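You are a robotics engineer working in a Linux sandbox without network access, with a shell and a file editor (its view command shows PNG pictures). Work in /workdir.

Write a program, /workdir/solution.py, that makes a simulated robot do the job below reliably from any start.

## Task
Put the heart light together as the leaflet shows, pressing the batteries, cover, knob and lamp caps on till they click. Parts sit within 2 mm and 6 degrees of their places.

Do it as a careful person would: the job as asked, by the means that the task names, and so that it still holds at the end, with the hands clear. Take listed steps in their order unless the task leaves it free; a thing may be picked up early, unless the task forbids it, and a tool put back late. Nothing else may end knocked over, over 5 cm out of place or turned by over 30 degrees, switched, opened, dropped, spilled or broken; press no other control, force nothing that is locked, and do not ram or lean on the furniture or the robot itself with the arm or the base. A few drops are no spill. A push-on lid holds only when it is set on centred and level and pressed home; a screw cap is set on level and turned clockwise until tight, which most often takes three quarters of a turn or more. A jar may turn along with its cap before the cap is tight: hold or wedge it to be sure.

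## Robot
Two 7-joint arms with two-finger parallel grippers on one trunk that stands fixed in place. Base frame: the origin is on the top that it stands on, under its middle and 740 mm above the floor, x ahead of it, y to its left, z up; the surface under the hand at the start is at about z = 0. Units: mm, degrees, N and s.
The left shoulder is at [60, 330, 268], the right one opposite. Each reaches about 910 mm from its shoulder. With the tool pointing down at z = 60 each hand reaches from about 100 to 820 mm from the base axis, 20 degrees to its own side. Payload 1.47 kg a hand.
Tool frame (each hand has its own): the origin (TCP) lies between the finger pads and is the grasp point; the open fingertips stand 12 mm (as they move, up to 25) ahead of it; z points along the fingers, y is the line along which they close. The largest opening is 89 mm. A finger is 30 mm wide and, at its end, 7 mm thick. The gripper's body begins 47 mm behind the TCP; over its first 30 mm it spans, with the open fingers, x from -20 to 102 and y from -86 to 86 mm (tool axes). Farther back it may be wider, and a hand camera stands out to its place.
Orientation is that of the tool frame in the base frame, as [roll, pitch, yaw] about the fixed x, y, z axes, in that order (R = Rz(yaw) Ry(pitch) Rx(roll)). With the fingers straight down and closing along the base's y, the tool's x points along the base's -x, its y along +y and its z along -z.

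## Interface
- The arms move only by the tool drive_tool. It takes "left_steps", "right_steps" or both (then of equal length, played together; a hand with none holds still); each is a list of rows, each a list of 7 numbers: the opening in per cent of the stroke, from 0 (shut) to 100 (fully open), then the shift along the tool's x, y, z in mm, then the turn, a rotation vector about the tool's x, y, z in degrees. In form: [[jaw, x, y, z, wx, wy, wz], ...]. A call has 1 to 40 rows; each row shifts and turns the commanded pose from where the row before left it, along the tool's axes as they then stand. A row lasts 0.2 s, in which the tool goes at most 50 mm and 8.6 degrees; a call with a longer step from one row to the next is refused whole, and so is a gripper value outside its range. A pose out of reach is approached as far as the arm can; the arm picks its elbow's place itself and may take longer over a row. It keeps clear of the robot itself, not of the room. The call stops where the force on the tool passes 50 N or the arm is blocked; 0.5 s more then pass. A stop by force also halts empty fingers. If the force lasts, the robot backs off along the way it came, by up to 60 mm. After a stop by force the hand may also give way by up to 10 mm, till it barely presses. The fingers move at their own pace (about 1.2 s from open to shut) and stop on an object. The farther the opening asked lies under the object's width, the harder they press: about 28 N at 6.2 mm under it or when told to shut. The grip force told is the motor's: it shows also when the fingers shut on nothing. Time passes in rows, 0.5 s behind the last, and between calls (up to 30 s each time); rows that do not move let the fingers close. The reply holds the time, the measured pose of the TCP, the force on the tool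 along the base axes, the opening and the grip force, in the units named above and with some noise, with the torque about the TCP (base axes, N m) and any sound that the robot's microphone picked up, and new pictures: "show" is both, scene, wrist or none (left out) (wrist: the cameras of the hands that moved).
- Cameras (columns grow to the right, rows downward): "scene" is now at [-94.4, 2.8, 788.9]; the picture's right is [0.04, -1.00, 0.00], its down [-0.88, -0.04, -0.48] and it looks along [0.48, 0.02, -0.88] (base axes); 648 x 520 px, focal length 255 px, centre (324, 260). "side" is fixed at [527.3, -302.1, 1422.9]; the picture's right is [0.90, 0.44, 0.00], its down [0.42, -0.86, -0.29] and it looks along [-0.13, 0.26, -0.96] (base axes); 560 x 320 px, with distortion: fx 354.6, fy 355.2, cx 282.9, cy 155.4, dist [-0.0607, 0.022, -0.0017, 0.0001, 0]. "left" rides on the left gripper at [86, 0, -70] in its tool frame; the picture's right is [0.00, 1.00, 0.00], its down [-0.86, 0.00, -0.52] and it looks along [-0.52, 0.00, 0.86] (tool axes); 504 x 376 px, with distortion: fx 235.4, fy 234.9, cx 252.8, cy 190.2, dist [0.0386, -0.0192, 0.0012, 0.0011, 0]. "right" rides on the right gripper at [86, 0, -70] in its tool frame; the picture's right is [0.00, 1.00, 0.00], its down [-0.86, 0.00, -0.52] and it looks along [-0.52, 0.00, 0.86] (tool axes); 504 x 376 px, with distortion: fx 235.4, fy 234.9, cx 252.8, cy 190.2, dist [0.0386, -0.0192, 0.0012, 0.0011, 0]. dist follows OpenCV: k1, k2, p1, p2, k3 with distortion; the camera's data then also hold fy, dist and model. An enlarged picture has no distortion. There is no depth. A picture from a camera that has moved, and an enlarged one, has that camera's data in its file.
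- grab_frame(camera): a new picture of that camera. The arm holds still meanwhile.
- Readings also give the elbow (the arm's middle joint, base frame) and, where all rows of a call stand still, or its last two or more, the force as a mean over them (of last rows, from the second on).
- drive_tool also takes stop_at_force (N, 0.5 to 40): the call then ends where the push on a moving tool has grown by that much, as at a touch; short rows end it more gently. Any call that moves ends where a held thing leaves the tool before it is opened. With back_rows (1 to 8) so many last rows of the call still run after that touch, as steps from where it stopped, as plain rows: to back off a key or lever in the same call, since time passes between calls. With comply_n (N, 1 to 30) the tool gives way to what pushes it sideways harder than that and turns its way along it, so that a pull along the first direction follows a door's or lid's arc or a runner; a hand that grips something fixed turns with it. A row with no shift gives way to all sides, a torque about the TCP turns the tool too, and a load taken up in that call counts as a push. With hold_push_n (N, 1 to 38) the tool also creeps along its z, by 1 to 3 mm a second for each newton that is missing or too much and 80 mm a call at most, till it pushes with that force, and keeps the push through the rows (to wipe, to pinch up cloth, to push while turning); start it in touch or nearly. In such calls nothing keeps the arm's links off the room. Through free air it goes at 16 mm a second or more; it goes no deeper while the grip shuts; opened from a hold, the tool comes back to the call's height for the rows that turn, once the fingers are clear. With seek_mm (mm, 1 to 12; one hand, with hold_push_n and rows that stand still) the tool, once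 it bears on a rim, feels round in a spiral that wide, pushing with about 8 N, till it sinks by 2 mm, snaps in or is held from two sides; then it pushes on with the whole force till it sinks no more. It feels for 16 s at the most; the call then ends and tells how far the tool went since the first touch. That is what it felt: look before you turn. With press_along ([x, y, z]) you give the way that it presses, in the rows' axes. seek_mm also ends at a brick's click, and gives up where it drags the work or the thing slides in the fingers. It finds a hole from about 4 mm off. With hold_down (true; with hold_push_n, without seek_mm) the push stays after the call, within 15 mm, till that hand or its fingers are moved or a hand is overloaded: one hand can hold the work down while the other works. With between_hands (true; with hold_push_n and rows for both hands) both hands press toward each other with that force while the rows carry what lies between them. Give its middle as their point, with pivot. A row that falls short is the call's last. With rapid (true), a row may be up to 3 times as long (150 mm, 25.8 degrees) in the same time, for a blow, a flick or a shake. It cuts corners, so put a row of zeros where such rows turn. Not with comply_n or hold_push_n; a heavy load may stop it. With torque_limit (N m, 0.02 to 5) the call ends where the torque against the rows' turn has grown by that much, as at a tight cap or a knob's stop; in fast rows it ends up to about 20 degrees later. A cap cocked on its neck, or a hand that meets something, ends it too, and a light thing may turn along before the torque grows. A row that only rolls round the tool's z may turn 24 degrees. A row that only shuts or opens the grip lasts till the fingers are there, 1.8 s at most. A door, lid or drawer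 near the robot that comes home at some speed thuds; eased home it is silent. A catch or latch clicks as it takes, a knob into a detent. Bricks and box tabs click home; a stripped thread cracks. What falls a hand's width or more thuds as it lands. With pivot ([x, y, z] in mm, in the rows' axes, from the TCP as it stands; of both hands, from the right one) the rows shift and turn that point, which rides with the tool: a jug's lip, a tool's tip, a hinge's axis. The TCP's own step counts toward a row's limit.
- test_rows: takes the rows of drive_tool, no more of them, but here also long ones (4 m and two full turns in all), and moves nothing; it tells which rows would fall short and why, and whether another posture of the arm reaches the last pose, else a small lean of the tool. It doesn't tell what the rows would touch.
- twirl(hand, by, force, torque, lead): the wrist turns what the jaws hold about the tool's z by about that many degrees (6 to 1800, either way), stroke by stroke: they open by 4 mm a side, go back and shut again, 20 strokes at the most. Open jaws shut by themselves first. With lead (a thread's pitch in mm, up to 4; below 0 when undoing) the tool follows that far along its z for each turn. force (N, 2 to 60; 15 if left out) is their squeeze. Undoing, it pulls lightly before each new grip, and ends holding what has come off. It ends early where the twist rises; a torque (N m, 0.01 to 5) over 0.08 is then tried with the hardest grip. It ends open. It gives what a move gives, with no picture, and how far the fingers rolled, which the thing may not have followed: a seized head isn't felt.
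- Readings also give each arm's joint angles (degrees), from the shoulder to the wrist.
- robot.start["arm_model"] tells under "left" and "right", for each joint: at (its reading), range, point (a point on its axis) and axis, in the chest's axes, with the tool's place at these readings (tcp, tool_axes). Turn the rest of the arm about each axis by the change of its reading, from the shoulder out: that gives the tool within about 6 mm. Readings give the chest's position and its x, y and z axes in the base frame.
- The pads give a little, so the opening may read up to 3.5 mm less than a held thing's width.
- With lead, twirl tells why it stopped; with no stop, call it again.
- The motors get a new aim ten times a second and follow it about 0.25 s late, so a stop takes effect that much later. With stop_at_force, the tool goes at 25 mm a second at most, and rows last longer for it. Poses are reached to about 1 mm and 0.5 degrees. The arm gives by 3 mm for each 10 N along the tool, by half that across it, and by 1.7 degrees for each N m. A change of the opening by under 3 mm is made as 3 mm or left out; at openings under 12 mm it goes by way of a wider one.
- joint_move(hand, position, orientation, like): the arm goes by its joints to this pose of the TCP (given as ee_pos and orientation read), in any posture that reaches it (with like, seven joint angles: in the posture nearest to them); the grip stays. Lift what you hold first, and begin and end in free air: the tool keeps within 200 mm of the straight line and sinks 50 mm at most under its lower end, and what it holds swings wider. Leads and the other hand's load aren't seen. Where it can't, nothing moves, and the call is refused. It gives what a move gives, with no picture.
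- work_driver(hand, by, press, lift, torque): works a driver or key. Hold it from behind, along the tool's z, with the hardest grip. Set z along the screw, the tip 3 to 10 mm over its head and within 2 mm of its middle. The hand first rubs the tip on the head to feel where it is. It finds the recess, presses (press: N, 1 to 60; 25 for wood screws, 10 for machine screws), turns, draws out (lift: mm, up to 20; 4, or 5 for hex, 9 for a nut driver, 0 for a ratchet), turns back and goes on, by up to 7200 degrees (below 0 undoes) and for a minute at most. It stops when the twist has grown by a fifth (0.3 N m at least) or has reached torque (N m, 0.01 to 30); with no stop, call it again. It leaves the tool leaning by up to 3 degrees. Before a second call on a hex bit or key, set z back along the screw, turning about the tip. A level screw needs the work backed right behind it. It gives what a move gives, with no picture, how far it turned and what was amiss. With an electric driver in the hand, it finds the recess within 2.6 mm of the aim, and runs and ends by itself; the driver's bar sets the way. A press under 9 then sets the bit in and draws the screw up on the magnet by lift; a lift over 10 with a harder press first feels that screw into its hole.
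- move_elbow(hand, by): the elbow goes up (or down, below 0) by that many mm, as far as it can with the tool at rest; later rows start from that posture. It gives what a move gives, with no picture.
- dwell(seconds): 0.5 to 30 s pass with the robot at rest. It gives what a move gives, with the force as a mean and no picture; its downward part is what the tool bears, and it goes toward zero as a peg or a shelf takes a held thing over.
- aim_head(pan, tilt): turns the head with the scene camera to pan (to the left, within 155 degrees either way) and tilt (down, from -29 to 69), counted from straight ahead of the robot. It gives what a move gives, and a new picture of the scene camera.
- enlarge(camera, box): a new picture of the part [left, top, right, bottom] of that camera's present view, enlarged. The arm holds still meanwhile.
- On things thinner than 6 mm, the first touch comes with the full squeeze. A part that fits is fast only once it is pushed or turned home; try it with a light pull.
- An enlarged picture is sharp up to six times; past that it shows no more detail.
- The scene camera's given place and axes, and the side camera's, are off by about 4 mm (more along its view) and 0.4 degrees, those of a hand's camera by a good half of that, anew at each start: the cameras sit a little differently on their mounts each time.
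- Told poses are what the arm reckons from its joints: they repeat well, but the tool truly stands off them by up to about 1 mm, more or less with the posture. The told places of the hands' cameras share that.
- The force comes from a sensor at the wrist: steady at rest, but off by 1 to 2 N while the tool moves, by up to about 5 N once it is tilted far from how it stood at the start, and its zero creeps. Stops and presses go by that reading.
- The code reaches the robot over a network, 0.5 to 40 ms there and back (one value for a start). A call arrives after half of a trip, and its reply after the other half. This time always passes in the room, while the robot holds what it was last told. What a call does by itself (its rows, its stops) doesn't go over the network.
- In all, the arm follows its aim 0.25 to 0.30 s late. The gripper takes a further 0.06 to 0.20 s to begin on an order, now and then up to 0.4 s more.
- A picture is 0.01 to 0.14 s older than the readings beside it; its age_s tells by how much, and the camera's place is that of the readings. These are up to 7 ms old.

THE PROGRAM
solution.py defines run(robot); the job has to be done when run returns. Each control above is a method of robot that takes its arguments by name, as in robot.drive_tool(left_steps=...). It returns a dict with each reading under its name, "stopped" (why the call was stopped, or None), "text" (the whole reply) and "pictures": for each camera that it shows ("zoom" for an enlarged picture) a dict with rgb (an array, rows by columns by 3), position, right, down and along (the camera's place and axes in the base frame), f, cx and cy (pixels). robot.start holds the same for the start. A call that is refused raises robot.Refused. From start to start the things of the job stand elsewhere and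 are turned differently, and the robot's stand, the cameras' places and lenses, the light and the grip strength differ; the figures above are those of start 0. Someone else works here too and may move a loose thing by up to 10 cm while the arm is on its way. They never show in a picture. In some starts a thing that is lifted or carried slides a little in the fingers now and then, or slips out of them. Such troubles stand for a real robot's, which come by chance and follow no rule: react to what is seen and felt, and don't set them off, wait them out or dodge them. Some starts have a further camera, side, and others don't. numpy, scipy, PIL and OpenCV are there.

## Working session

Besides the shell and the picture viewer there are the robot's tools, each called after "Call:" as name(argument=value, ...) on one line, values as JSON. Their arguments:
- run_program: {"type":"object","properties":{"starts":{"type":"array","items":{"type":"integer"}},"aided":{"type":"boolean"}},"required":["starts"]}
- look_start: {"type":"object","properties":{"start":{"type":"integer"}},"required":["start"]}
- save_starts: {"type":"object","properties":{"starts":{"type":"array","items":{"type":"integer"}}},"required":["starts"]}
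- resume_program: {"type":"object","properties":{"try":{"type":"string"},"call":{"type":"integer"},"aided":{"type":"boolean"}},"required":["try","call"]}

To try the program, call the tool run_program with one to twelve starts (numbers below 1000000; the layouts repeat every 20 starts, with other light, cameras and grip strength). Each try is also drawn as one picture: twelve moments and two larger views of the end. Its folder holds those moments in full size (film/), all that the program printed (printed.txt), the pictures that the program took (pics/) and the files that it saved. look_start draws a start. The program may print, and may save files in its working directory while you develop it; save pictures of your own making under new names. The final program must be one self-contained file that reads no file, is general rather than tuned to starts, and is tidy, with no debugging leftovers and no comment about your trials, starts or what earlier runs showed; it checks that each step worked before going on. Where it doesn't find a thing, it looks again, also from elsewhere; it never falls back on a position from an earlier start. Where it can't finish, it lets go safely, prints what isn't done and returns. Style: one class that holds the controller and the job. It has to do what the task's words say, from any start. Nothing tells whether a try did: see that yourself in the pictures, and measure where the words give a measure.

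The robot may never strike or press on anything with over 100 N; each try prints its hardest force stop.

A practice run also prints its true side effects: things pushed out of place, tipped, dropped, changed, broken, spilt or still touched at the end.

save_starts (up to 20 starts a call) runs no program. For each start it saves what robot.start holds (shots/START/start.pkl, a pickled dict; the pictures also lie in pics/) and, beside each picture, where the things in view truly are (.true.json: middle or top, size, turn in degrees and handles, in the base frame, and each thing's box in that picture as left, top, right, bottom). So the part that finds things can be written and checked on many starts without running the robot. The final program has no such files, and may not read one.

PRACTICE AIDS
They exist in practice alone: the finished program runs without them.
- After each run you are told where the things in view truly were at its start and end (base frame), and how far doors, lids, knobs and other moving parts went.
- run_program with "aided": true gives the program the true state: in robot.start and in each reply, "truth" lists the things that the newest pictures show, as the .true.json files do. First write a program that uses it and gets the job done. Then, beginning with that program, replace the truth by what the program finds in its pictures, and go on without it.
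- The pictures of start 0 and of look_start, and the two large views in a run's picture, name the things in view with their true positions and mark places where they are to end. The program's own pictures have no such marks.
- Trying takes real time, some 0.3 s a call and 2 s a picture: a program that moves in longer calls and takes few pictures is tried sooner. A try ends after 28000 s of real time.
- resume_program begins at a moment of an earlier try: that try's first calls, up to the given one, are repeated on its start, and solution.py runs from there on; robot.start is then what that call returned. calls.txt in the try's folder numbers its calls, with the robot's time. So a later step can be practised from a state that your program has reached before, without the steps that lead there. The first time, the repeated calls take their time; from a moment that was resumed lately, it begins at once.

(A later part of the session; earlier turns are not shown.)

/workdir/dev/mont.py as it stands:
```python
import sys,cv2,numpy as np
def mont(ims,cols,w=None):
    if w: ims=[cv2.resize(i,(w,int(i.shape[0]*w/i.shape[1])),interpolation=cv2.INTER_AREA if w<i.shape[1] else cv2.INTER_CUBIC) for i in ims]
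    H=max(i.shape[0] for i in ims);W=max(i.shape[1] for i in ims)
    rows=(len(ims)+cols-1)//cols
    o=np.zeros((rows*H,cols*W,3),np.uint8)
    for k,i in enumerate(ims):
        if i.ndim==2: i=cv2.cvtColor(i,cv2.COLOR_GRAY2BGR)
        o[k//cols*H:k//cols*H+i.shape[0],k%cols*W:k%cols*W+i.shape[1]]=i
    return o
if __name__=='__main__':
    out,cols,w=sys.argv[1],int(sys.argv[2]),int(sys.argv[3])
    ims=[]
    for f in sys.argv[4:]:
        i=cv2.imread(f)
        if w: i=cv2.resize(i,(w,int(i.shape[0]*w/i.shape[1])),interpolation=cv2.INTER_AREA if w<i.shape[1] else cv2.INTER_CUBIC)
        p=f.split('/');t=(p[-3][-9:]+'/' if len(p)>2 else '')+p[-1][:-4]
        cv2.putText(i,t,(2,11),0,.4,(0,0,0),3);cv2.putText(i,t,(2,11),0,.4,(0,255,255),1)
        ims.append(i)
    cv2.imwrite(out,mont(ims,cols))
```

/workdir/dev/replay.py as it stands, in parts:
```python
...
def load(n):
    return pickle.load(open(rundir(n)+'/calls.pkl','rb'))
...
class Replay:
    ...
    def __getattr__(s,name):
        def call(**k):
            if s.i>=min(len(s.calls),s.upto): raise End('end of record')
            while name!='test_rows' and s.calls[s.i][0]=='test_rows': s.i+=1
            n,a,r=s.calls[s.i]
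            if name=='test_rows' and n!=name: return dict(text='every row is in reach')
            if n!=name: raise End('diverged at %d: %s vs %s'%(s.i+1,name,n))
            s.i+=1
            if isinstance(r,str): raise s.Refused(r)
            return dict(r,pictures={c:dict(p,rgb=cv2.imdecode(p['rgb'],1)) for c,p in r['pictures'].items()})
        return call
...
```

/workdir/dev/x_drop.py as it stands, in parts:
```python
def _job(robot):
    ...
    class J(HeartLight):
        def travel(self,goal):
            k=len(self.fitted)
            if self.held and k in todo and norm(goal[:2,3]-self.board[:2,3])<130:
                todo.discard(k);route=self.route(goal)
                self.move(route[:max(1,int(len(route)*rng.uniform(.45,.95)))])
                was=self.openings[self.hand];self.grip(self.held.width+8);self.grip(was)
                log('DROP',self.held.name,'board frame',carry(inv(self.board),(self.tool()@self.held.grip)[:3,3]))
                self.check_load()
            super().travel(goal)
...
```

Call:
run_program(starts=[40,43,44,45,47,48,49,50,51,52,53,66], aided=true)

```text
start 40: the program ran to its end; ended at 867 s after 647 calls; force stops 0; side effects: none; picture: runs/020_start40/film.png
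truly, at the start (base frame, mm): lamp board middle [400.0, 32.0, 21.0], turned -90.0 degrees; red card heart middle [419.0, 285.0, 17.0], turned -90.0 degrees; silver card heart middle [418.0, -225.0, 17.0], turned -90.0 degrees; orange battery middle [436.0, 413.0, 11.0], turned -24.0 degrees; orange battery middle [452.0, 465.0, 11.0], turned -173.0 degrees; pink battery cover middle [345.0, -377.0, 21.0], turned -90.0 degrees; black knob middle [480.0, -365.0, 14.0], turned 37.0 degrees; red lamp cap middle [156.0, 281.0, 10.0], turned 149.0 degrees; red lamp cap middle [271.0, -399.0, 16.0], turned 4.0 degrees; white lamp cap middle [305.0, -141.0, 16.0], turned -95.0 degrees; white lamp cap middle [233.0, -328.0, 16.0], turned 159.0 degrees; white lamp cap middle [218.0, 393.0, 10.0], turned 175.0 degrees; white lamp cap middle [176.0, 337.0, 10.0], turned 173.0 degrees; yellow lamp cap middle [303.0, 447.0, 16.0], turned -117.0 degrees; yellow lamp cap middle [283.0, -208.0, 16.0], turned 138.0 degrees; yellow lamp cap middle [284.0, 344.0, 16.0], turned 1.0 degrees
truly, at the end (base frame, mm): lamp board middle [400.0, 32.0, 21.0], turned -90.0 degrees; red card heart middle [398.0, 33.0, 25.0], turned -90.0 degrees; silver card heart middle [399.0, 32.0, 30.0], turned -90.0 degrees; orange battery middle [393.0, 32.0, 31.0], turned -89.0 degrees; orange battery middle [419.0, 32.0, 32.0], turned -89.0 degrees; pink battery cover middle [406.0, 32.0, 37.0], turned -89.0 degrees; black knob middle [322.0, -56.0, 33.0], turned 80.0 degrees; red lamp cap middle [322.0, 32.0, 43.0], turned 113.0 degrees; red lamp cap middle [365.0, 30.0, 33.0], turned 35.0 degrees; white lamp cap middle [305.0, -141.0, 16.0], turned -95.0 degrees; white lamp cap middle [233.0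, -328.0, 16.0], turned 159.0 degrees; white lamp cap middle [218.0, 393.0, 10.0], turned 175.0 degrees; white lamp cap middle [176.0, 337.0, 10.0], turned 173.0 degrees; yellow lamp cap middle [303.0, 447.0, 16.0], turned -117.0 degrees; yellow lamp cap middle [283.0, -208.0, 16.0], turned 138.0 degrees; yellow lamp cap middle [284.0, 344.0, 16.0], turned 1.0 degrees
battery: it slipped out of the fingers; looking again.
silver heart: it slipped out of the fingers; looking again.
cover: it slipped out of the fingers; looking again.
cover: it is not where it was seen; looking again.
red cap: it slipped out of the fingers; looking again.
red cap: it is not where it was seen; looking again.
red cap: it is nowhere to be seen; looking again.

start 43: the program ran to its end; ended at 954 s after 746 calls; force stops 0; side effects: none; picture: runs/020_start43/film.png
truly, at the start (base frame, mm): lamp board middle [359.0, 28.0, 21.0], turned -9.0 degrees; red card heart middle [369.0, 285.0, 17.0], turned -90.0 degrees; silver card heart middle [368.0, -225.0, 17.0], turned -90.0 degrees; orange battery middle [315.0, 447.0, 13.0], turned 9.0 degrees; orange battery middle [407.0, 470.0, 11.0], turned 129.0 degrees; pink battery cover middle [311.0, -380.0, 21.0], turned -63.0 degrees; black knob middle [396.0, -427.0, 8.0], turned 135.0 degrees; red lamp cap middle [86.0, 228.0, 10.0], turned 35.0 degrees; red lamp cap middle [466.0, -468.0, 10.0], turned 13.0 degrees; white lamp cap middle [215.0, -155.0, 16.0], turned -90.0 degrees; white lamp cap middle [244.0, -292.0, 16.0], turned -128.0 degrees; white lamp cap middle [215.0, 380.0, 16.0], turned -90.0 degrees; white lamp cap middle [238.0, 267.0, 16.0], turned 44.0 degrees; yellow lamp cap middle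 [201.0, 428.0, 16.0], turned -57.0 degrees; yellow lamp cap middle [232.0, -249.0, 16.0], turned 41.0 degrees; yellow lamp cap middle [135.0, 249.0, 10.0], turned -23.0 degrees
truly, at the end (base frame, mm): lamp board middle [359.0, 27.0, 21.0], turned -9.0 degrees; red card heart middle [359.0, 26.0, 25.0], turned -9.0 degrees; silver card heart middle [358.0, 26.0, 30.0], turned -10.0 degrees; orange battery middle [358.0, 20.0, 31.0], turned -9.0 degrees; orange battery middle [362.0, 45.0, 31.0], turned -10.0 degrees; pink battery cover middle [361.0, -181.0, 21.0], turned 130.0 degrees; black knob middle [396.0, -427.0, 8.0], turned 135.0 degrees; red lamp cap middle [86.0, 228.0, 10.0], turned 35.0 degrees; red lamp cap middle [466.0, -468.0, 10.0], turned 13.0 degrees; white lamp cap middle [215.0, -155.0, 16.0], turned -90.0 degrees; white lamp cap middle [244.0, -292.0, 16.0], turned -128.0 degrees; white lamp cap middle [215.0, 380.0, 16.0], turned -90.0 degrees; white lamp cap middle [238.0, 267.0, 16.0], turned 44.0 degrees; yellow lamp cap middle [201.0, 428.0, 16.0], turned -57.0 degrees; yellow lamp cap middle [232.0, -249.0, 16.0], turned 41.0 degrees; yellow lamp cap middle [135.0, 249.0, 10.0], turned -23.0 degrees
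battery: it slipped out of the fingers; looking again.
red heart: it slipped out of the fingers; looking again.
cover: it slipped out of the fingers; looking again.
cover: the fingers did not close on it; looking again.
cover: the fingers did not close on it; looking again.
cover: the fingers did not close on it; looking again.
cover: the fingers did not close on it; looking again.
cover: the fingers did not close on it; looking again.
cover: the fingers did not close on it; looking again.
cover: the fingers did not close on it; looking again.
cover: the fingers did not close on it; looking again.
cover: the fingers did not close on it; looking again.
cover: the fingers did not close on it; looking again.
cover: the fingers did not close on it; looking again.
cover: the fingers did not close on it; looking again.
cover: the fingers did not close on it; looking again.
cover: the fingers did not close on it; looking again.
cover: the fingers did not close on it; looking again.
cover: the fingers did not close on it; looking again.
cover: the fingers did not close on it; looking again.
cover: the fingers met something on their way down; looking again.
cover: the fingers did not close on it; looking again.
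cover: the fingers did not close on it; looking again.
Stopped: the cover could not be fitted. Not fitted: cover, knob, red cap, red cap, white cap, white cap, white cap, white cap, yellow cap, yellow cap, yellow cap, yellow cap

start 44: the program ran to its end; ended at 1060 s after 743 calls; force stops 0; side effects: none; picture: runs/020_start44/film.png
truly, at the start (base frame, mm): lamp board middle [382.0, -123.0, 21.0], turned -92.0 degrees; red card heart middle [419.0, 135.0, 17.0], turned -90.0 degrees; silver card heart middle [418.0, -375.0, 17.0], turned -90.0 degrees; orange battery middle [276.0, 292.0, 11.0], turned -164.0 degrees; orange battery middle [453.0, 303.0, 11.0], turned 119.0 degrees; pink battery cover middle [409.0, -554.0, 21.0], turned -3.0 degrees; black knob middle [494.0, -579.0, 8.0], turned -46.0 degrees; red lamp cap middle [186.0, 176.0, 10.0], turned -87.0 degrees; red lamp cap middle [327.0, -578.0, 10.0], turned -163.0 degrees; white lamp cap middle [265.0, -305.0, 16.0], turned -90.0 degrees; white lamp cap middle [265.0, -470.0, 16.0], turned -90.0 degrees; white lamp cap middle [279.0, 242.0, 16.0], turned -73.0 degrees; white lamp cap middle [273.0, 183.0, 16.0], turned -10.0 degrees; yellow lamp cap middle [380.0, 336.0, 10.0], turned -12.0 degrees; yellow lamp cap middle [278.0, -432.0, 16.0], turned 88.0 degrees; yellow lamp cap middle [79.0, 81.0, 10.0], turned 103.0 degrees
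truly, at the end (base frame, mm): lamp board middle [382.0, -123.0, 21.0], turned -92.0 degrees; red card heart middle [381.0, -122.0, 25.0], turned -92.0 degrees; silver card heart middle [381.0, -124.0, 30.0], turned -92.0 degrees; orange battery middle [401.0, -124.0, 32.0], turned -92.0 degrees; orange battery middle [375.0, -123.0, 31.0], turned -92.0 degrees; pink battery cover middle [388.0, -123.0, 37.0], turned -92.0 degrees; black knob middle [301.0, -208.0, 33.0], turned 88.0 degrees; red lamp cap middle [304.0, -121.0, 43.0], turned -127.0 degrees; red lamp cap middle [432.0, -125.0, 43.0], turned -84.0 degrees; white lamp cap middle [345.0, -86.0, 43.0], turned -30.0 degrees; white lamp cap middle [437.0, -46.0, 43.0], turned -86.0 degrees; white lamp cap middle [432.0, -204.0, 43.0], turned -113.0 degrees; white lamp cap middle [343.0, -158.0, 43.0], turned -71.0 degrees; yellow lamp cap middle [457.0, -165.0, 43.0], turned 7.0 degrees; yellow lamp cap middle [459.0, -85.0, 43.0], turned 144.0 degrees; yellow lamp cap middle [386.0, -51.0, 43.0], turned 62.0 degrees
battery: it slipped out of the fingers; looking again.
red heart: it slipped out of the fingers; looking again.
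cover: it slipped out of the fingers; looking again.
cover: the fingers did not close on it; looking again.
cover: it is not where it was seen; looking again.
red cap: it slipped out of the fingers; looking again.
white cap: it slipped out of the fingers; looking again.
white cap: it is not where it was seen; looking again.
The heart light is put together.

start 45: the program ran to its end; ended at 855 s after 692 calls; force stops 0; side effects: none; picture: runs/020_start45/film.png
truly, at the start (base frame, mm): lamp board middle [408.0, -118.0, 21.0], turned -96.0 degrees; red card heart middle [427.0, 140.0, 17.0], turned -88.0 degrees; silver card heart middle [418.0, -375.0, 17.0], turned -90.0 degrees; orange battery middle [478.0, 276.0, 11.0], turned 53.0 degrees; orange battery middle [480.0, 340.0, 10.0], turned 66.0 degrees; pink battery cover middle [350.0, -564.0, 21.0], turned 72.0 degrees; black knob middle [513.0, -541.0, 14.0], turned -146.0 degrees; red lamp cap middle [257.0, 152.0, 16.0], turned 89.0 degrees; red lamp cap middle [424.0, -520.0, 16.0], turned -106.0 degrees; white lamp cap middle [272.0, -323.0, 16.0], turned -79.0 degrees; white lamp cap middle [241.0, -473.0, 16.0], turned 93.0 degrees; white lamp cap middle [219.0, 223.0, 10.0], turned -137.0 degrees; white lamp cap middle [185.0, 105.0, 10.0], turned -89.0 degrees; yellow lamp cap middle [235.0, 283.0, 16.0], turned 142.0 degrees; yellow lamp cap middle [292.0, -439.0, 16.0], turned -176.0 degrees; yellow lamp cap middle [169.0, 45.0, 10.0], turned 161.0 degrees
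truly, at the end (base frame, mm): lamp board middle [407.0, -118.0, 21.0], turned -96.0 degrees; red card heart middle [406.0, -118.0, 25.0], turned -96.0 degrees; silver card heart middle [407.0, -117.0, 30.0], turned -96.0 degrees; orange battery middle [400.0, -117.0, 31.0], turned -96.0 degrees; orange battery middle [426.0, -120.0, 31.0], turned -96.0 degrees; pink battery cover middle [413.0, -119.0, 37.0], turned 84.0 degrees; black knob middle [169.0, -20.0, 11.0], turned 169.0 degrees; red lamp cap middle [257.0, 152.0, 16.0], turned 89.0 degrees; red lamp cap middle [424.0, -520.0, 16.0], turned -106.0 degrees; white lamp cap middle [272.0, -323.0, 16.0], turned -79.0 degrees; white lamp cap middle [241.0, -473.0, 16.0], turned 93.0 degrees; white lamp cap middle [219.0, 223.0, 10.0], turned -137.0 degrees; white lamp cap middle [185.0, 105.0, 10.0], turned -89.0 degrees; yellow lamp cap middle [235.0, 283.0, 16.0], turned 142.0 degrees; yellow lamp cap middle [292.0, -439.0, 16.0], turned -176.0 degrees; yellow lamp cap middle [169.0, 45.0, 10.0], turned 161.0 degrees
battery: it slipped out of the fingers; looking again.
silver heart: it slipped out of the fingers; looking again.
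knob: it is not where it was seen; looking again.
knob: it is not where it was seen; looking again.
knob: it is not where it was seen; looking again.
knob: it slipped out of the fingers; looking again.
knob: it is not where it was seen; looking again.
knob: it is not where it was seen; looking again.
knob: it is not where it was seen; looking again.
knob: it is not where it was seen; looking again.
knob: it is not where it was seen; looking again.
knob: it is not where it was seen; looking again.
knob: it is not where it was seen; looking again.
knob: it is not where it was seen; looking again.
knob: it is nowhere to be seen; looking again.
knob: it is not where it was seen; looking again.
knob: it is not where it was seen; looking again.
knob: it is not where it was seen; looking again.
knob: it is not where it was seen; looking again.
knob: it is not where it was seen; looking again.
knob: it is not where it was seen; looking again.
knob: it is not where it was seen; looking again.
knob: it is not where it was seen; looking again.
knob: it is not where it was seen; looking again.
Stopped: the knob could not be fitted. Not fitted: knob, red cap, red cap, white cap, white cap, white cap, white cap, yellow cap, yellow cap, yellow cap, yellow cap

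start 47: the program ran to its end; ended at 250 s after 170 calls; force stops 0; side effects: none; picture: runs/020_start47/film.png
truly, at the start (base frame, mm): lamp board middle [397.0, -114.0, 21.0], turned -91.0 degrees; red card heart middle [419.0, 135.0, 17.0], turned -90.0 degrees; silver card heart middle [418.0, -375.0, 17.0], turned -90.0 degrees; orange battery middle [492.0, 317.0, 11.0], turned 22.0 degrees; orange battery middle [382.0, 314.0, 12.0], turned -59.0 degrees; pink battery cover middle [418.0, -555.0, 21.0], turned 137.0 degrees; black knob middle [512.0, -562.0, 14.0], turned 31.0 degrees; red lamp cap middle [171.0, 54.0, 10.0], turned -15.0 degrees; red lamp cap middle [336.0, -578.0, 10.0], turned -133.0 degrees; white lamp cap middle [265.0, -305.0, 16.0], turned -90.0 degrees; white lamp cap middle [280.0, -483.0, 16.0], turned 2.0 degrees; white lamp cap middle [244.0, 216.0, 16.0], turned -155.0 degrees; white lamp cap middle [285.0, 113.0, 16.0], turned 147.0 degrees; yellow lamp cap middle [436.0, 320.0, 16.0], turned -27.0 degrees; yellow lamp cap middle [278.0, -433.0, 16.0], turned -72.0 degrees; yellow lamp cap middle [261.0, 47.0, 16.0], turned 85.0 degrees
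truly, at the end (base frame, mm): lamp board middle [397.0, -114.0, 21.0], turned -91.0 degrees; red card heart middle [419.0, 135.0, 17.0], turned -90.0 degrees; silver card heart middle [418.0, -375.0, 17.0], turned -90.0 degrees; orange battery middle [416.0, -114.0, 31.0], turned -92.0 degrees; orange battery middle [389.0, -42.0, 27.0], turned -86.0 degrees; pink battery cover middle [418.0, -555.0, 21.0], turned 137.0 degrees; black knob middle [512.0, -562.0, 14.0], turned 31.0 degrees; red lamp cap middle [171.0, 54.0, 10.0], turned -15.0 degrees; red lamp cap middle [336.0, -578.0, 10.0], turned -133.0 degrees; white lamp cap middle [265.0, -305.0, 16.0], turned -90.0 degrees; white lamp cap middle [280.0, -483.0, 16.0], turned 2.0 degrees; white lamp cap middle [244.0, 216.0, 16.0], turned -155.0 degrees; white lamp cap middle [285.0, 113.0, 16.0], turned 147.0 degrees; yellow lamp cap middle [436.0, 320.0, 16.0], turned -27.0 degrees; yellow lamp cap middle [278.0, -433.0, 16.0], turned -72.0 degrees; yellow lamp cap middle [261.0, 47.0, 16.0], turned 85.0 degrees
battery: it slipped out of the fingers; looking again.
battery: neither hand can get at it; looking again.
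battery: neither hand can get at it; looking again.

start 48: the program ran to its end; ended at 1140 s after 891 calls; force stops 0; side effects: none; picture: runs/020_start48/film.png
truly, at the start (base frame, mm): lamp board middle [382.0, -61.0, 21.0], turned -90.0 degrees; red card heart middle [419.0, 185.0, 17.0], turned -90.0 degrees; silver card heart middle [419.0, -325.0, 17.0], turned -90.0 degrees; orange battery middle [301.0, 370.0, 11.0], turned 159.0 degrees; orange battery middle [465.0, 330.0, 11.0], turned -138.0 degrees; pink battery cover middle [345.0, -477.0, 21.0], turned -90.0 degrees; black knob middle [459.0, -494.0, 14.0], turned 14.0 degrees; red lamp cap middle [183.0, 190.0, 10.0], turned 68.0 degrees; red lamp cap middle [265.0, -475.0, 16.0], turned -90.0 degrees; white lamp cap middle [265.0, -255.0, 16.0], turned -90.0 degrees; white lamp cap middle [538.0, -294.0, 14.0], turned 77.0 degrees; white lamp cap middle [291.0, 284.0, 16.0], turned -18.0 degrees; white lamp cap middle [217.0, 136.0, 13.0], turned -135.0 degrees; yellow lamp cap middle [231.0, 369.0, 16.0], turned -137.0 degrees; yellow lamp cap middle [265.0, -365.0, 16.0], turned -90.0 degrees; yellow lamp cap middle [92.0, 226.0, 10.0], turned -61.0 degrees
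truly, at the end (base frame, mm): lamp board middle [382.0, -61.0, 21.0], turned -90.0 degrees; red card heart middle [381.0, -60.0, 25.0], turned -90.0 degrees; silver card heart middle [380.0, -61.0, 30.0], turned -90.0 degrees; orange battery middle [375.0, -61.0, 31.0], turned -90.0 degrees; orange battery middle [401.0, -61.0, 32.0], turned -90.0 degrees; pink battery cover middle [388.0, -61.0, 37.0], turned -90.0 degrees; black knob middle [304.0, -149.0, 33.0], turned 74.0 degrees; red lamp cap middle [304.0, -61.0, 43.0], turned 28.0 degrees; red lamp cap middle [432.0, -60.0, 43.0], turned -70.0 degrees; white lamp cap middle [344.0, -97.0, 43.0], turned -109.0 degrees; white lamp cap middle [429.0, -15.0, 32.0], turned -122.0 degrees; white lamp cap middle [434.0, -139.0, 43.0], turned -59.0 degrees; white lamp cap middle [344.0, -25.0, 43.0], turned 44.0 degrees; yellow lamp cap middle [231.0, 369.0, 16.0], turned -137.0 degrees; yellow lamp cap middle [265.0, -365.0, 16.0], turned -90.0 degrees; yellow lamp cap middle [92.0, 226.0, 10.0], turned -61.0 degrees
battery: it slipped out of the fingers; looking again.
red heart: it slipped out of the fingers; looking again.
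cover: it slipped out of the fingers; looking again.
white cap: it slipped out of the fingers; looking again.
white cap: it is not where it was seen; looking again.
white cap: it is not where it was seen; looking again.
white cap: it is not where it was seen; looking again.
white cap: it is not where it was seen; looking again.
white cap: it is not where it was seen; looking again.
white cap: it is not where it was seen; looking again.
white cap: it is not where it was seen; looking again.
white cap: it is not where it was seen; looking again.
white cap: the fingers met something on their way down; looking again.
white cap: the fingers met something on their way down; looking again.
white cap: it is not where it was seen; looking again.
white cap: it is not where it was seen; looking again.
white cap: it is not where it was seen; looking again.
white cap: it is not where it was seen; looking again.
white cap: it is nowhere to be seen; looking again.
white cap: it is not where it was seen; looking again.
white cap: it is not where it was seen; looking again.
white cap: it is not where it was seen; looking again.
white cap: it is not where it was seen; looking again.
white cap: it is not where it was seen; looking again.
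Stopped: the white cap could not be fitted. Not fitted: white cap, yellow cap, yellow cap, yellow cap, yellow cap

start 49: the program ran to its end; ended at 1026 s after 841 calls; force stops 0; side effects: none; picture: runs/020_start49/film.png
truly, at the start (base frame, mm): lamp board middle [410.0, -62.0, 21.0], turned -87.0 degrees; red card heart middle [419.0, 185.0, 17.0], turned -90.0 degrees; silver card heart middle [418.0, -325.0, 17.0], turned -90.0 degrees; orange battery middle [235.0, 365.0, 11.0], turned 80.0 degrees; orange battery middle [433.0, 313.0, 11.0], turned -9.0 degrees; pink battery cover middle [310.0, -513.0, 21.0], turned 15.0 degrees; black knob middle [388.0, -528.0, 8.0], turned 101.0 degrees; red lamp cap middle [235.0, 104.0, 16.0], turned 130.0 degrees; red lamp cap middle [217.0, -511.0, 10.0], turned 137.0 degrees; white lamp cap middle [265.0, -255.0, 16.0], turned -90.0 degrees; white lamp cap middle [452.0, -457.0, 16.0], turned 120.0 degrees; white lamp cap middle [248.0, 270.0, 16.0], turned -96.0 degrees; white lamp cap middle [174.0, 168.0, 10.0], turned -22.0 degrees; yellow lamp cap middle [279.0, 386.0, 13.0], turned 51.0 degrees; yellow lamp cap middle [265.0, -365.0, 16.0], turned -90.0 degrees; yellow lamp cap middle [219.0, 181.0, 13.0], turned 54.0 degrees
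truly, at the end (base frame, mm): lamp board middle [410.0, -62.0, 21.0], turned -87.0 degrees; red card heart middle [409.0, -61.0, 25.0], turned -86.0 degrees; silver card heart middle [409.0, -62.0, 30.0], turned -87.0 degrees; orange battery middle [403.0, -62.0, 31.0], turned -87.0 degrees; orange battery middle [429.0, -61.0, 31.0], turned -87.0 degrees; pink battery cover middle [416.0, -61.0, 37.0], turned 93.0 degrees; black knob middle [338.0, -154.0, 33.0], turned -164.0 degrees; red lamp cap middle [332.0, -66.0, 43.0], turned 128.0 degrees; red lamp cap middle [460.0, -59.0, 43.0], turned -67.0 degrees; white lamp cap middle [393.0, -5.0, 43.0], turned 176.0 degrees; white lamp cap middle [467.0, -137.0, 43.0], turned 160.0 degrees; white lamp cap middle [370.0, -28.0, 43.0], turned 164.0 degrees; white lamp cap middle [374.0, -100.0, 43.0], turned -82.0 degrees; yellow lamp cap middle [279.0, 386.0, 13.0], turned 51.0 degrees; yellow lamp cap middle [265.0, -365.0, 16.0], turned -90.0 degrees; yellow lamp cap middle [219.0, 181.0, 13.0], turned 54.0 degrees
battery: it slipped out of the fingers; looking again.
red heart: it slipped out of the fingers; looking again.
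knob: it slipped out of the fingers; looking again.
knob: it is not where it was seen; looking again.
knob: it is not where it was seen; looking again.
knob: it is not where it was seen; looking again.
knob: the fingers met something on their way down; looking again.
knob: the fingers met something on their way down; looking again.
white cap: it slipped out of the fingers; looking again.
white cap: it slipped out of the fingers; looking again.
white cap: it is not where it was seen; looking again.
white cap: it is not where it was seen; looking again.
white cap: it is not where it was seen; looking again.
white cap: it is not where it was seen; looking again.
white cap: it is not where it was seen; looking again.
white cap: it is not where it was seen; looking again.
white cap: it is not where it was seen; looking again.
white cap: it is not where it was seen; looking again.
white cap: it is not where it was seen; looking again.
white cap: it is not where it was seen; looking again.
white cap: it is not where it was seen; looking again.
white cap: it is not where it was seen; looking again.
white cap: it is not where it was seen; looking again.
white cap: it is not where it was seen; looking again.
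white cap: it is not where it was seen; looking again.
white cap: it is not where it was seen; looking again.
white cap: it is not where it was seen; looking again.
white cap: it is not where it was seen; looking again.
white cap: it is not where it was seen; looking again.
white cap: it is not where it was seen; looking again.
white cap: it is not where it was seen; looking again.
white cap: it is not where it was seen; looking again.
white cap: it is not where it was seen; looking again.
Stopped: the white cap could not be fitted. Not fitted: white cap, yellow cap, yellow cap, yellow cap, yellow cap

start 50: the program ran to its end; ended at 470 s after 329 calls; force stops 0; side effects: none; picture: runs/020_start50/film.png
truly, at the start (base frame, mm): lamp board middle [394.0, -73.0, 21.0], turned -93.0 degrees; red card heart middle [419.0, 185.0, 17.0], turned -90.0 degrees; silver card heart middle [418.0, -325.0, 17.0], turned -90.0 degrees; orange battery middle [235.0, 360.0, 11.0], turned -16.0 degrees; orange battery middle [385.0, 372.0, 11.0], turned -156.0 degrees; pink battery cover middle [368.0, -483.0, 21.0], turned -162.0 degrees; black knob middle [498.0, -528.0, 8.0], turned -31.0 degrees; red lamp cap middle [266.0, 122.0, 16.0], turned 28.0 degrees; red lamp cap middle [243.0, -525.0, 13.0], turned -48.0 degrees; white lamp cap middle [265.0, -255.0, 16.0], turned -90.0 degrees; white lamp cap middle [303.0, -279.0, 16.0], turned -8.0 degrees; white lamp cap middle [213.0, 283.0, 10.0], turned 122.0 degrees; white lamp cap middle [195.0, 122.0, 10.0], turned -102.0 degrees; yellow lamp cap middle [460.0, 369.0, 16.0], turned 119.0 degrees; yellow lamp cap middle [265.0, -365.0, 16.0], turned -90.0 degrees; yellow lamp cap middle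 [123.0, 161.0, 10.0], turned -162.0 degrees
truly, at the end (base frame, mm): lamp board middle [394.0, -74.0, 21.0], turned -94.0 degrees; red card heart middle [393.0, -73.0, 25.0], turned -94.0 degrees; silver card heart middle [393.0, -74.0, 30.0], turned -94.0 degrees; orange battery middle [387.0, -73.0, 31.0], turned -93.0 degrees; orange battery middle [413.0, -75.0, 31.0], turned -94.0 degrees; pink battery cover middle [405.0, -102.0, 49.0], turned -106.0 degrees; black knob middle [498.0, -528.0, 8.0], turned -31.0 degrees; red lamp cap middle [266.0, 122.0, 16.0], turned 28.0 degrees; red lamp cap middle [243.0, -525.0, 13.0], turned -48.0 degrees; white lamp cap middle [265.0, -255.0, 16.0], turned -90.0 degrees; white lamp cap middle [303.0, -279.0, 16.0], turned -8.0 degrees; white lamp cap middle [213.0, 283.0, 10.0], turned 122.0 degrees; white lamp cap middle [195.0, 122.0, 10.0], turned -102.0 degrees; yellow lamp cap middle [460.0, 369.0, 16.0], turned 119.0 degrees; yellow lamp cap middle [265.0, -365.0, 16.0], turned -90.0 degrees; yellow lamp cap middle [123.0, 161.0, 10.0], turned -162.0 degrees
battery: it slipped out of the fingers; looking again.
silver heart: it slipped out of the fingers; looking again.
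cover: it slipped out of the fingers; looking again.
cover: it is nowhere to be seen; looking again.

start 51: the program ran to its end; ended at 1528 s after 1156 calls; force stops 0; side effects: none; picture: runs/020_start51/film.png
truly, at the start (base frame, mm): lamp board middle [384.0, -73.0, 21.0], turned -84.0 degrees; red card heart middle [419.0, 185.0, 17.0], turned -90.0 degrees; silver card heart middle [418.0, -325.0, 17.0], turned -90.0 degrees; orange battery middle [285.0, 422.0, 5.0], turned 178.0 degrees; orange battery middle [364.0, 335.0, 11.0], turned 54.0 degrees; pink battery cover middle [499.0, -475.0, 21.0], turned 3.0 degrees; black knob middle [408.0, -481.0, 14.0], turned 172.0 degrees; red lamp cap middle [134.0, 150.0, 10.0], turned -105.0 degrees; red lamp cap middle [309.0, -567.0, 10.0], turned -2.0 degrees; white lamp cap middle [271.0, -241.0, 16.0], turned 46.0 degrees; white lamp cap middle [265.0, -420.0, 16.0], turned -90.0 degrees; white lamp cap middle [231.0, 276.0, 16.0], turned 24.0 degrees; white lamp cap middle [236.0, 139.0, 16.0], turned 144.0 degrees; yellow lamp cap middle [265.0, 335.0, 16.0], turned -90.0 degrees; yellow lamp cap middle [265.0, -365.0, 16.0], turned -90.0 degrees; yellow lamp cap middle [131.0, 208.0, 10.0], turned 95.0 degrees
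truly, at the end (base frame, mm): lamp board middle [384.0, -73.0, 21.0], turned -85.0 degrees; red card heart middle [383.0, -73.0, 25.0], turned -84.0 degrees; silver card heart middle [382.0, -74.0, 30.0], turned -85.0 degrees; orange battery middle [377.0, -74.0, 32.0], turned -84.0 degrees; orange battery middle [402.0, -71.0, 31.0], turned -84.0 degrees; pink battery cover middle [390.0, -73.0, 37.0], turned 95.0 degrees; black knob middle [314.0, -168.0, 33.0], turned -124.0 degrees; red lamp cap middle [306.0, -81.0, 43.0], turned -144.0 degrees; red lamp cap middle [433.0, -68.0, 43.0], turned 134.0 degrees; white lamp cap middle [428.0, 10.0, 43.0], turned 67.0 degrees; white lamp cap middle [349.0, -113.0, 43.0], turned 147.0 degrees; white lamp cap middle [443.0, -147.0, 43.0], turned -17.0 degrees; white lamp cap middle [342.0, -41.0, 43.0], turned 47.0 degrees; yellow lamp cap middle [392.0, -145.0, 43.0], turned -131.0 degrees; yellow lamp cap middle [379.0, -1.0, 43.0], turned -75.0 degrees; yellow lamp cap middle [373.0, -125.0, 42.0], turned 118.0 degrees
battery: it slipped out of the fingers; looking again.
silver heart: it slipped out of the fingers; looking again.
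cover: it is not where it was seen; looking again.
cover: it slipped out of the fingers; looking again.
knob: it is not where it was seen; looking again.
knob: it slipped out of the fingers; looking again.
yellow cap: it slipped out of the fingers; looking again.
yellow cap: it slipped out of the fingers; looking again.
yellow cap: it is not where it was seen; looking again.
yellow cap: it is not where it was seen; looking again.
yellow cap: it is nowhere to be seen; looking again.
yellow cap: it is not where it was seen; looking again.
yellow cap: it is not where it was seen; looking again.

start 52: the program ran to its end; ended at 1225 s after 921 calls; force stops 0; side effects: none; picture: runs/020_start52/film.png
truly, at the start (base frame, mm): lamp board middle [416.0, -18.0, 21.0], turned -96.0 degrees; red card heart middle [424.0, 243.0, 17.0], turned -91.0 degrees; silver card heart middle [418.0, -275.0, 17.0], turned -90.0 degrees; orange battery middle [315.0, 450.0, 9.0], turned -116.0 degrees; orange battery middle [466.0, 429.0, 11.0], turned 88.0 degrees; pink battery cover middle [510.0, -447.0, 21.0], turned 147.0 degrees; black knob middle [366.0, -464.0, 14.0], turned -52.0 degrees; red lamp cap middle [130.0, 249.0, 10.0], turned -39.0 degrees; red lamp cap middle [271.0, -472.0, 14.0], turned -29.0 degrees; white lamp cap middle [282.0, -198.0, 16.0], turned -100.0 degrees; white lamp cap middle [300.0, -290.0, 16.0], turned -97.0 degrees; white lamp cap middle [273.0, 342.0, 16.0], turned -91.0 degrees; white lamp cap middle [203.0, 146.0, 10.0], turned -176.0 degrees; yellow lamp cap middle [312.0, 376.0, 16.0], turned -174.0 degrees; yellow lamp cap middle [303.0, -400.0, 16.0], turned 74.0 degrees; yellow lamp cap middle [264.0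, 237.0, 16.0], turned 131.0 degrees
truly, at the end (base frame, mm): lamp board middle [416.0, -18.0, 21.0], turned -96.0 degrees; red card heart middle [415.0, -18.0, 25.0], turned -96.0 degrees; silver card heart middle [416.0, -18.0, 30.0], turned -96.0 degrees; orange battery middle [409.0, -17.0, 32.0], turned -95.0 degrees; orange battery middle [435.0, -20.0, 31.0], turned -96.0 degrees; pink battery cover middle [422.0, -18.0, 37.0], turned -96.0 degrees; black knob middle [330.0, -98.0, 33.0], turned -3.0 degrees; red lamp cap middle [466.0, -23.0, 43.0], turned -2.0 degrees; red lamp cap middle [339.0, -10.0, 43.0], turned -53.0 degrees; white lamp cap middle [460.0, -102.0, 43.0], turned -92.0 degrees; white lamp cap middle [375.0, -50.0, 43.0], turned -98.0 degrees; white lamp cap middle [382.0, 22.0, 43.0], turned 160.0 degrees; white lamp cap middle [476.0, 56.0, 43.0], turned 142.0 degrees; yellow lamp cap middle [425.0, 54.0, 43.0], turned 147.0 degrees; yellow lamp cap middle [411.0, -90.0, 43.0], turned 133.0 degrees; yellow lamp cap middle [496.0, 15.0, 43.0], turned -30.0 degrees
battery: it slipped out of the fingers; looking again.
red heart: it slipped out of the fingers; looking again.
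knob: it slipped out of the fingers; looking again.
knob: it is not where it was seen; looking again.
knob: it is not where it was seen; looking again.
white cap: it slipped out of the fingers; looking again.
white cap: it is not where it was seen; looking again.
yellow cap: it slipped out of the fingers; looking again.
The heart light is put together.

start 53: the program ran to its end; ended at 705 s after 518 calls; force stops 0; side effects: none; picture: runs/020_start53/film.png
truly, at the start (base frame, mm): lamp board middle [330.0, -18.0, 21.0], turned -87.0 degrees; red card heart middle [369.0, 235.0, 17.0], turned -90.0 degrees; silver card heart middle [368.0, -275.0, 17.0], turned -90.0 degrees; orange battery middle [307.0, 393.0, 11.0], turned 83.0 degrees; orange battery middle [194.0, 385.0, 11.0], turned -144.0 degrees; pink battery cover middle [294.0, -448.0, 21.0], turned -115.0 degrees; black knob middle [472.0, -443.0, 14.0], turned 24.0 degrees; red lamp cap middle [219.0, 192.0, 16.0], turned -64.0 degrees; red lamp cap middle [184.0, -434.0, 16.0], turned 93.0 degrees; white lamp cap middle [226.0, -196.0, 16.0], turned 66.0 degrees; white lamp cap middle [394.0, -406.0, 16.0], turned -92.0 degrees; white lamp cap middle [215.0, 330.0, 16.0], turned -90.0 degrees; white lamp cap middle [75.0, 207.0, 10.0], turned 65.0 degrees; yellow lamp cap middle [267.0, 432.0, 14.0], turned 131.0 degrees; yellow lamp cap middle [226.0, -301.0, 16.0], turned 17.0 degrees; yellow lamp cap middle [166.0, 216.0, 10.0], turned -159.0 degrees
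truly, at the end (base frame, mm): lamp board middle [330.0, -17.0, 21.0], turned -87.0 degrees; red card heart middle [329.0, -17.0, 25.0], turned -87.0 degrees; silver card heart middle [329.0, -18.0, 30.0], turned -87.0 degrees; orange battery middle [349.0, -16.0, 31.0], turned -87.0 degrees; orange battery middle [323.0, -18.0, 31.0], turned -87.0 degrees; pink battery cover middle [336.0, -17.0, 37.0], turned -87.0 degrees; black knob middle [257.0, -109.0, 33.0], turned 84.0 degrees; red lamp cap middle [252.0, -22.0, 43.0], turned -85.0 degrees; red lamp cap middle [297.0, -23.0, 32.0], turned -1.0 degrees; white lamp cap middle [226.0, -196.0, 16.0], turned 66.0 degrees; white lamp cap middle [394.0, -406.0, 16.0], turned -92.0 degrees; white lamp cap middle [215.0, 330.0, 16.0], turned -90.0 degrees; white lamp cap middle [75.0, 207.0, 10.0], turned 65.0 degrees; yellow lamp cap middle [267.0, 432.0, 14.0], turned 132.0 degrees; yellow lamp cap middle [226.0, -301.0, 16.0], turned 17.0 degrees; yellow lamp cap middle [166.0, 216.0, 10.0], turned -159.0 degrees
battery: it slipped out of the fingers; looking again.
silver heart: it slipped out of the fingers; looking again.
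cover: it slipped out of the fingers; looking again.
red cap: it slipped out of the fingers; looking again.
red cap: it is nowhere to be seen; looking again.

start 66: the program ran to its end; ended at 1623 s after 1322 calls; force stops 0; side effects: none; picture: runs/020_start66/film.png
truly, at the start (base frame, mm): lamp board middle [345.0, -27.0, 21.0], turned -174.0 degrees; red card heart middle [369.0, 235.0, 17.0], turned -90.0 degrees; silver card heart middle [368.0, -275.0, 17.0], turned -90.0 degrees; orange battery middle [342.0, 415.0, 11.0], turned 156.0 degrees; orange battery middle [238.0, 465.0, 5.0], turned -48.0 degrees; pink battery cover middle [295.0, -427.0, 21.0], turned -90.0 degrees; black knob middle [394.0, -451.0, 14.0], turned -60.0 degrees; red lamp cap middle [229.0, 180.0, 16.0], turned 174.0 degrees; red lamp cap middle [231.0, -451.0, 16.0], turned -76.0 degrees; white lamp cap middle [237.0, -216.0, 16.0], turned -49.0 degrees; white lamp cap middle [215.0, -370.0, 16.0], turned -90.0 degrees; white lamp cap middle [214.0, 347.0, 16.0], turned -111.0 degrees; white lamp cap middle [185.0, 270.0, 16.0], turned 40.0 degrees; yellow lamp cap middle [258.0, 407.0, 16.0], turned -62.0 degrees; yellow lamp cap middle [215.0, -315.0, 16.0], turned -90.0 degrees; yellow lamp cap middle [37.0, 201.0, 10.0], turned -48.0 degrees
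truly, at the end (base frame, mm): lamp board middle [345.0, -27.0, 21.0], turned -174.0 degrees; red card heart middle [346.0, -26.0, 25.0], turned -174.0 degrees; silver card heart middle [345.0, -25.0, 30.0], turned -173.0 degrees; orange battery middle [344.0, -20.0, 31.0], turned -174.0 degrees; orange battery middle [347.0, -46.0, 31.0], turned -174.0 degrees; pink battery cover middle [346.0, -33.0, 37.0], turned 7.0 degrees; black knob middle [249.0, 41.0, 33.0], turned 36.0 degrees; red lamp cap middle [336.0, 51.0, 43.0], turned 175.0 degrees; red lamp cap middle [351.0, -77.0, 43.0], turned 23.0 degrees; white lamp cap middle [305.0, 7.0, 43.0], turned 10.0 degrees; white lamp cap middle [272.0, -87.0, 43.0], turned 112.0 degrees; white lamp cap middle [429.0, -70.0, 43.0], turned -105.0 degrees; white lamp cap middle [377.0, 15.0, 43.0], turned -157.0 degrees; yellow lamp cap middle [393.0, -98.0, 43.0], turned -142.0 degrees; yellow lamp cap middle [274.0, -37.0, 43.0], turned -99.0 degrees; yellow lamp cap middle [314.0, -107.0, 43.0], turned -81.0 degrees
battery: it slipped out of the fingers; looking again.
red heart: it slipped out of the fingers; looking again.
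red heart: the fingers met something on their way down; looking again.
red heart: the fingers did not close on it; looking again.
red heart: the fingers did not close on it; looking again.
red heart: the fingers did not close on it; looking again.
knob: it slipped out of the fingers; looking again.
white cap: it slipped out of the fingers; looking again.
yellow cap: it slipped out of the fingers; looking again.
The heart light is put together.
```

```bash
cd /workdir
grep -H 'DROP ' runs/020_*/out.txt | sed 's/runs.020_start//; s/.out.txt:DROP//; s/board frame//' | tr '\n' ';' | tr -s ' '; echo; for s in 40 43 45 47 48 49 50 51 53; do echo -n "$s: "; grep -A12 'DROP ' runs/020_start$s/out.txt | grep take_stock | tail -1 | cut -c1-140; done; cat dev/show.py
```

```text
40 battery [-24.21 19.35 57.84];40 silver heart [116.64 8.53 58.29];40 cover [45.16 -1.63 61.53];40 red cap [ 25.66 -33.44 72.6 ];43 battery [-11.19 197.9 52.87];43 red heart [-14.49 115.12 58.84];43 cover [ 5.4 -109.32 62.22];44 battery [-236.55 39.91 52.01];44 red heart [-70.89 8.47 57.76];44 cover [118.98 15.18 61.63];44 red cap [22.7 44.62 62.62];44 white cap [102.87 -52.45 65.7 ];45 battery [-120.27 20.5 56.96];45 silver heart [114.01 16.6 58.05];45 knob [251.3 43.71 53.4 ];47 battery [-72.66 -9.68 58.18];48 battery [-22.96 -9.99 58.03];48 red heart [-133.43 21.46 58.71];48 cover [46.27 2.71 62.58];48 white cap [-68.23 6.45 74.66];49 battery [-151.72 -55.86 52.5 ];49 red heart [-22.17 1.67 58.53];49 knob [226.68 -68.08 53.52];49 white cap [109.84 -96.89 62.1 ];49 white cap [-10.24 -2.53 73.1 ];50 battery [-234.42 -105.32 52.82];50 silver heart [-0.2 0.33 58.44];50 cover [22.11 4.68 61.56];51 battery [-86.32 18.89 55.94];51 silver heart [91.53 4.37 58.74];51 cover [45.97 7.62 61.88];51 yellow cap [ 55.32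 -13.96 72.9 ];51 yellow cap [122.09 -5.92 71. ];52 battery [-22.45 -13.78 56.65];52 red heart [-47.3 -2.96 58.56];52 knob [246. -47.19 53.8 ];52 white cap [38.38 29.86 74.1 ];52 yellow cap [-12.78 28.66 74.5 ];53 battery [-54.23 16.3 57.67];53 silver heart [ 0.13 -0.48 58.47];53 cover [45.23 -2.17 61.89];53 red cap [ -2.91 -64.77 72.9 ];66 battery [55.11 4.42 57.7 ];66 red heart [-12.65 -64.13 59.49];66 knob [ 47.26 151.18 53.7 ];66 white cap [140.99 0.47 57.9 ];66 yellow cap [ 6.48 -85.05 73.8 ];
40:  * take_stock <pose=[491.81 671.94 170.35] h-31.5 t148.8 n=529> red cap -> None
43:  * take_stock <pose=[ 416.07 -117.68  189.4 ] h-85.0 t148.4 n=210> cover -> None
45:  * take_stock <pose=[ 319.83 -639.62  277.83] h-140.0 t148.9 n=310> knob -> None
47:  * take_stock <pose=[ 395.18 -125.67  261.84] h-175.4 t150.1 n=85> battery -> None
48:  * take_stock <pose=[577.1  248.9  178.84] h-80.0 t149.0 n=533> white cap -> None
49:  * take_stock <pose=[ 667.4  -254.26  297.44] h-24.9 t148.3 n=553> white cap -> None
50:  * take_stock <pose=[ 454.81 -330.01  279.43] h-89.8 t148.9 n=226> cover -> None
51:  * take_stock <pose=[ 487.09 -212.73  182.06] h-99.8 t148.6 n=821> yellow cap -> None
53:  * take_stock <pose=[ 456.52 -332.4   277.  ] h-90.2 t148.6 n=412> red cap -> None
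"""dev/show.py RUN spec... ; spec: N (picture with best fit), Nt (top view + masks), Nr raw. Uses the run's own solution.py unless CUR=1."""
import sys,os,io,contextlib,cv2,numpy as np
sys.path.insert(0,'/workdir/dev')
from replay import *
from mont import mont
def collect(run,upto=10**9,cur=False,quiet=True):
    g=module(None if cur else open(rundir(run)+'/solution.py').read())
    D=dict(fits={},tops={},views={},g=g)
    f0=g['fit']
    def fit(views,outlines,*a,**k):
        r=f0(views,outlines,*a,**k)
        for v in views: D['fits'].setdefault(v.n,[]).append((len(views),r.score,outlines,r.pose,v))
        return r
    g['fit']=fit
    t0=g['top_view']
    def tv(view,h):
        t=t0(view,h);D['tops'][view.n]=t;return t
    g['top_view']=tv
    H=g['HeartLight'];l0=H.look
    def look(self,*a,**k):
        v=l0(self,*a,**k);D['views'][v.n]=v;D['job']=self;return v
    H.look=look
    with contextlib.redirect_stdout(io.StringIO() if quiet else sys.stdout):
        try: g['run'](Replay(run,upto))
        except End as e: D['end']=str(e)
        except Exception as e: D['end']=repr(e)
    return D
COL=dict(red=(0,0,255),orange=(0,128,255),yellow=(0,255,255),pink=(255,128,255),grey=(230,230,230),table=(0,110,0),mat=(200,120,0),navy=(110,0,0))
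def picture(D,spec):
    n=int(spec.rstrip('tr'));g=D['g']
    if spec.endswith('t'):
        t=D['tops'][n];a=np.uint8(t.rgb[...,::-1]);m=np.zeros_like(a)
        for c in('table','mat','navy','grey','red','orange','yellow','pink'): m[t.masks[c]]=COL[c]
        xs,ys=np.nonzero(t.seen);w=np.s_[xs.min():xs.max(),ys.min():ys.max()]
        return [a[w][::-1,::-1].copy(),m[w][::-1,::-1].copy()]
    v=D['views'][n];im=cv2.resize(np.uint8(v.rgb[...,::-1]),None,fx=2,fy=2,interpolation=cv2.INTER_CUBIC);txt=spec
    if n in D['fits'] and not spec.endswith('r'):
        k,sc,outs,pose,v=max(D['fits'][n],key=lambda e:e[:2]);txt+=' %.2f'%sc
        for o in outs:
            for u in g['pixels'](v,g['carry'](pose,g['contour'](v,pose,o)[0])): cv2.circle(im,tuple(np.int32((u*2+.5)*16)),28,(0,255,0),-1,cv2.LINE_AA,4)
    cv2.putText(im,txt,(5,40),0,1.4,(0,255,255),3);return [im]
if __name__=='__main__':
    for f in glob.glob('/workdir/v/*.png'): os.remove(f)
    groups=[]
    for a in sys.argv[1:]:
        if '.' in a or not groups: groups.append((a,[]))
        else: groups[-1][1].append(a)
    ims=[]
    for run,specs in groups:
        D=collect(run,max(int(s.rstrip('tr')) for s in specs)+8,bool(os.environ.get('CUR')))
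        for s in specs:
            n=int(s.rstrip('tr'));m=min((D['tops'] if s.endswith('t') else D['views']),key=lambda k:abs(k-n-.1))
            ims+=picture(D,s.replace(str(n),str(m)))
    cols=min(len(ims),int(os.environ.get('C',4)))
    cv2.imwrite('/workdir/v/a.png',mont(ims,cols,int(os.environ.get('W',min(700,1500//cols)))))
```

```bash
cd /workdir; cat dev/replay.py; cat > dev/raw.py <<'E'
"""dev/raw.py RUN.START N ... : raw pictures (nearest later call with a picture) -> v/a.png"""
import sys,os,cv2,numpy as np
sys.path.insert(0,'/workdir/dev')
from replay import *
from mont import mont
ims=[]
for a in sys.argv[1:]:
    if '.' in a: run=a;st,calls=load(a);continue
    n=int(a)
    while not(isinstance(calls[n-1][2],dict) and calls[n-1][2].get('pictures')): n+=1
    im=cv2.imdecode(calls[n-1][2]['pictures']['zoom']['rgb'],1)[...,::-1].copy()
    cv2.putText(im,'%s #%d'%(run,n),(5,25),0,.8,(0,255,255),2);ims.append(im)
cols=min(len(ims),int(os.environ.get('C',3)))
cv2.imwrite('/workdir/v/a.png',mont(ims,cols,int(os.environ.get('W',min(700,1500//cols)))))
E
for s in 40 43 45 47 48 49 50 51 53; do echo -n "20.$s "; awk '/DROP /{f=1} f&&/take_stock/{match($0,/n=[0-9]+/);n=substr($0,RSTART+2,RLENGTH-2);f=0} END{printf "%s ",n}' runs/020_start$s/out.txt; done > /tmp/args; cat /tmp/args; python3 dev/raw.py $(cat /tmp/args)
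```

```text
"""python3 dev/replay.py RUNDIR : replays recorded calls through the current main.py; load(run) gives the data."""
import sys,pickle,glob,cv2,numpy as np
def rundir(n):
    a,_,b=str(n).partition('.')
    return glob.glob('/workdir/runs/%03d_start%s'%(int(a),b or '*'))[0]
def load(n):
    return pickle.load(open(rundir(n)+'/calls.pkl','rb'))
class End(BaseException): pass
class Replay:
    class Refused(Exception): pass
    def __init__(s,n,upto=10**9): s.start,s.calls=load(n);s.i=0;s.upto=upto
    def __getattr__(s,name):
        def call(**k):
            if s.i>=min(len(s.calls),s.upto): raise End('end of record')
            while name!='test_rows' and s.calls[s.i][0]=='test_rows': s.i+=1
            n,a,r=s.calls[s.i]
            if name=='test_rows' and n!=name: return dict(text='every row is in reach')
            if n!=name: raise End('diverged at %d: %s vs %s'%(s.i+1,name,n))
            s.i+=1
            if isinstance(r,str): raise s.Refused(r)
            return dict(r,pictures={c:dict(p,rgb=cv2.imdecode(p['rgb'],1)) for c,p in r['pictures'].items()})
        return call
def module(src=None):
    g={'__name__':'sol'}
    exec(compile(src or open('/workdir/main.py').read()+open('/workdir/dev/wrap.py').read(),'/workdir/solution.py','exec'),g);return g
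if __name__=='__main__':
    g=module()
    try: g['run'](Replay(sys.argv[1],*map(int,sys.argv[2:])))
    except End as e: print(e)
20.40 525 20.43 206 20.45 303 20.47 85 20.48 529 20.49 549 20.50 223 20.51 817 20.53 408 
```

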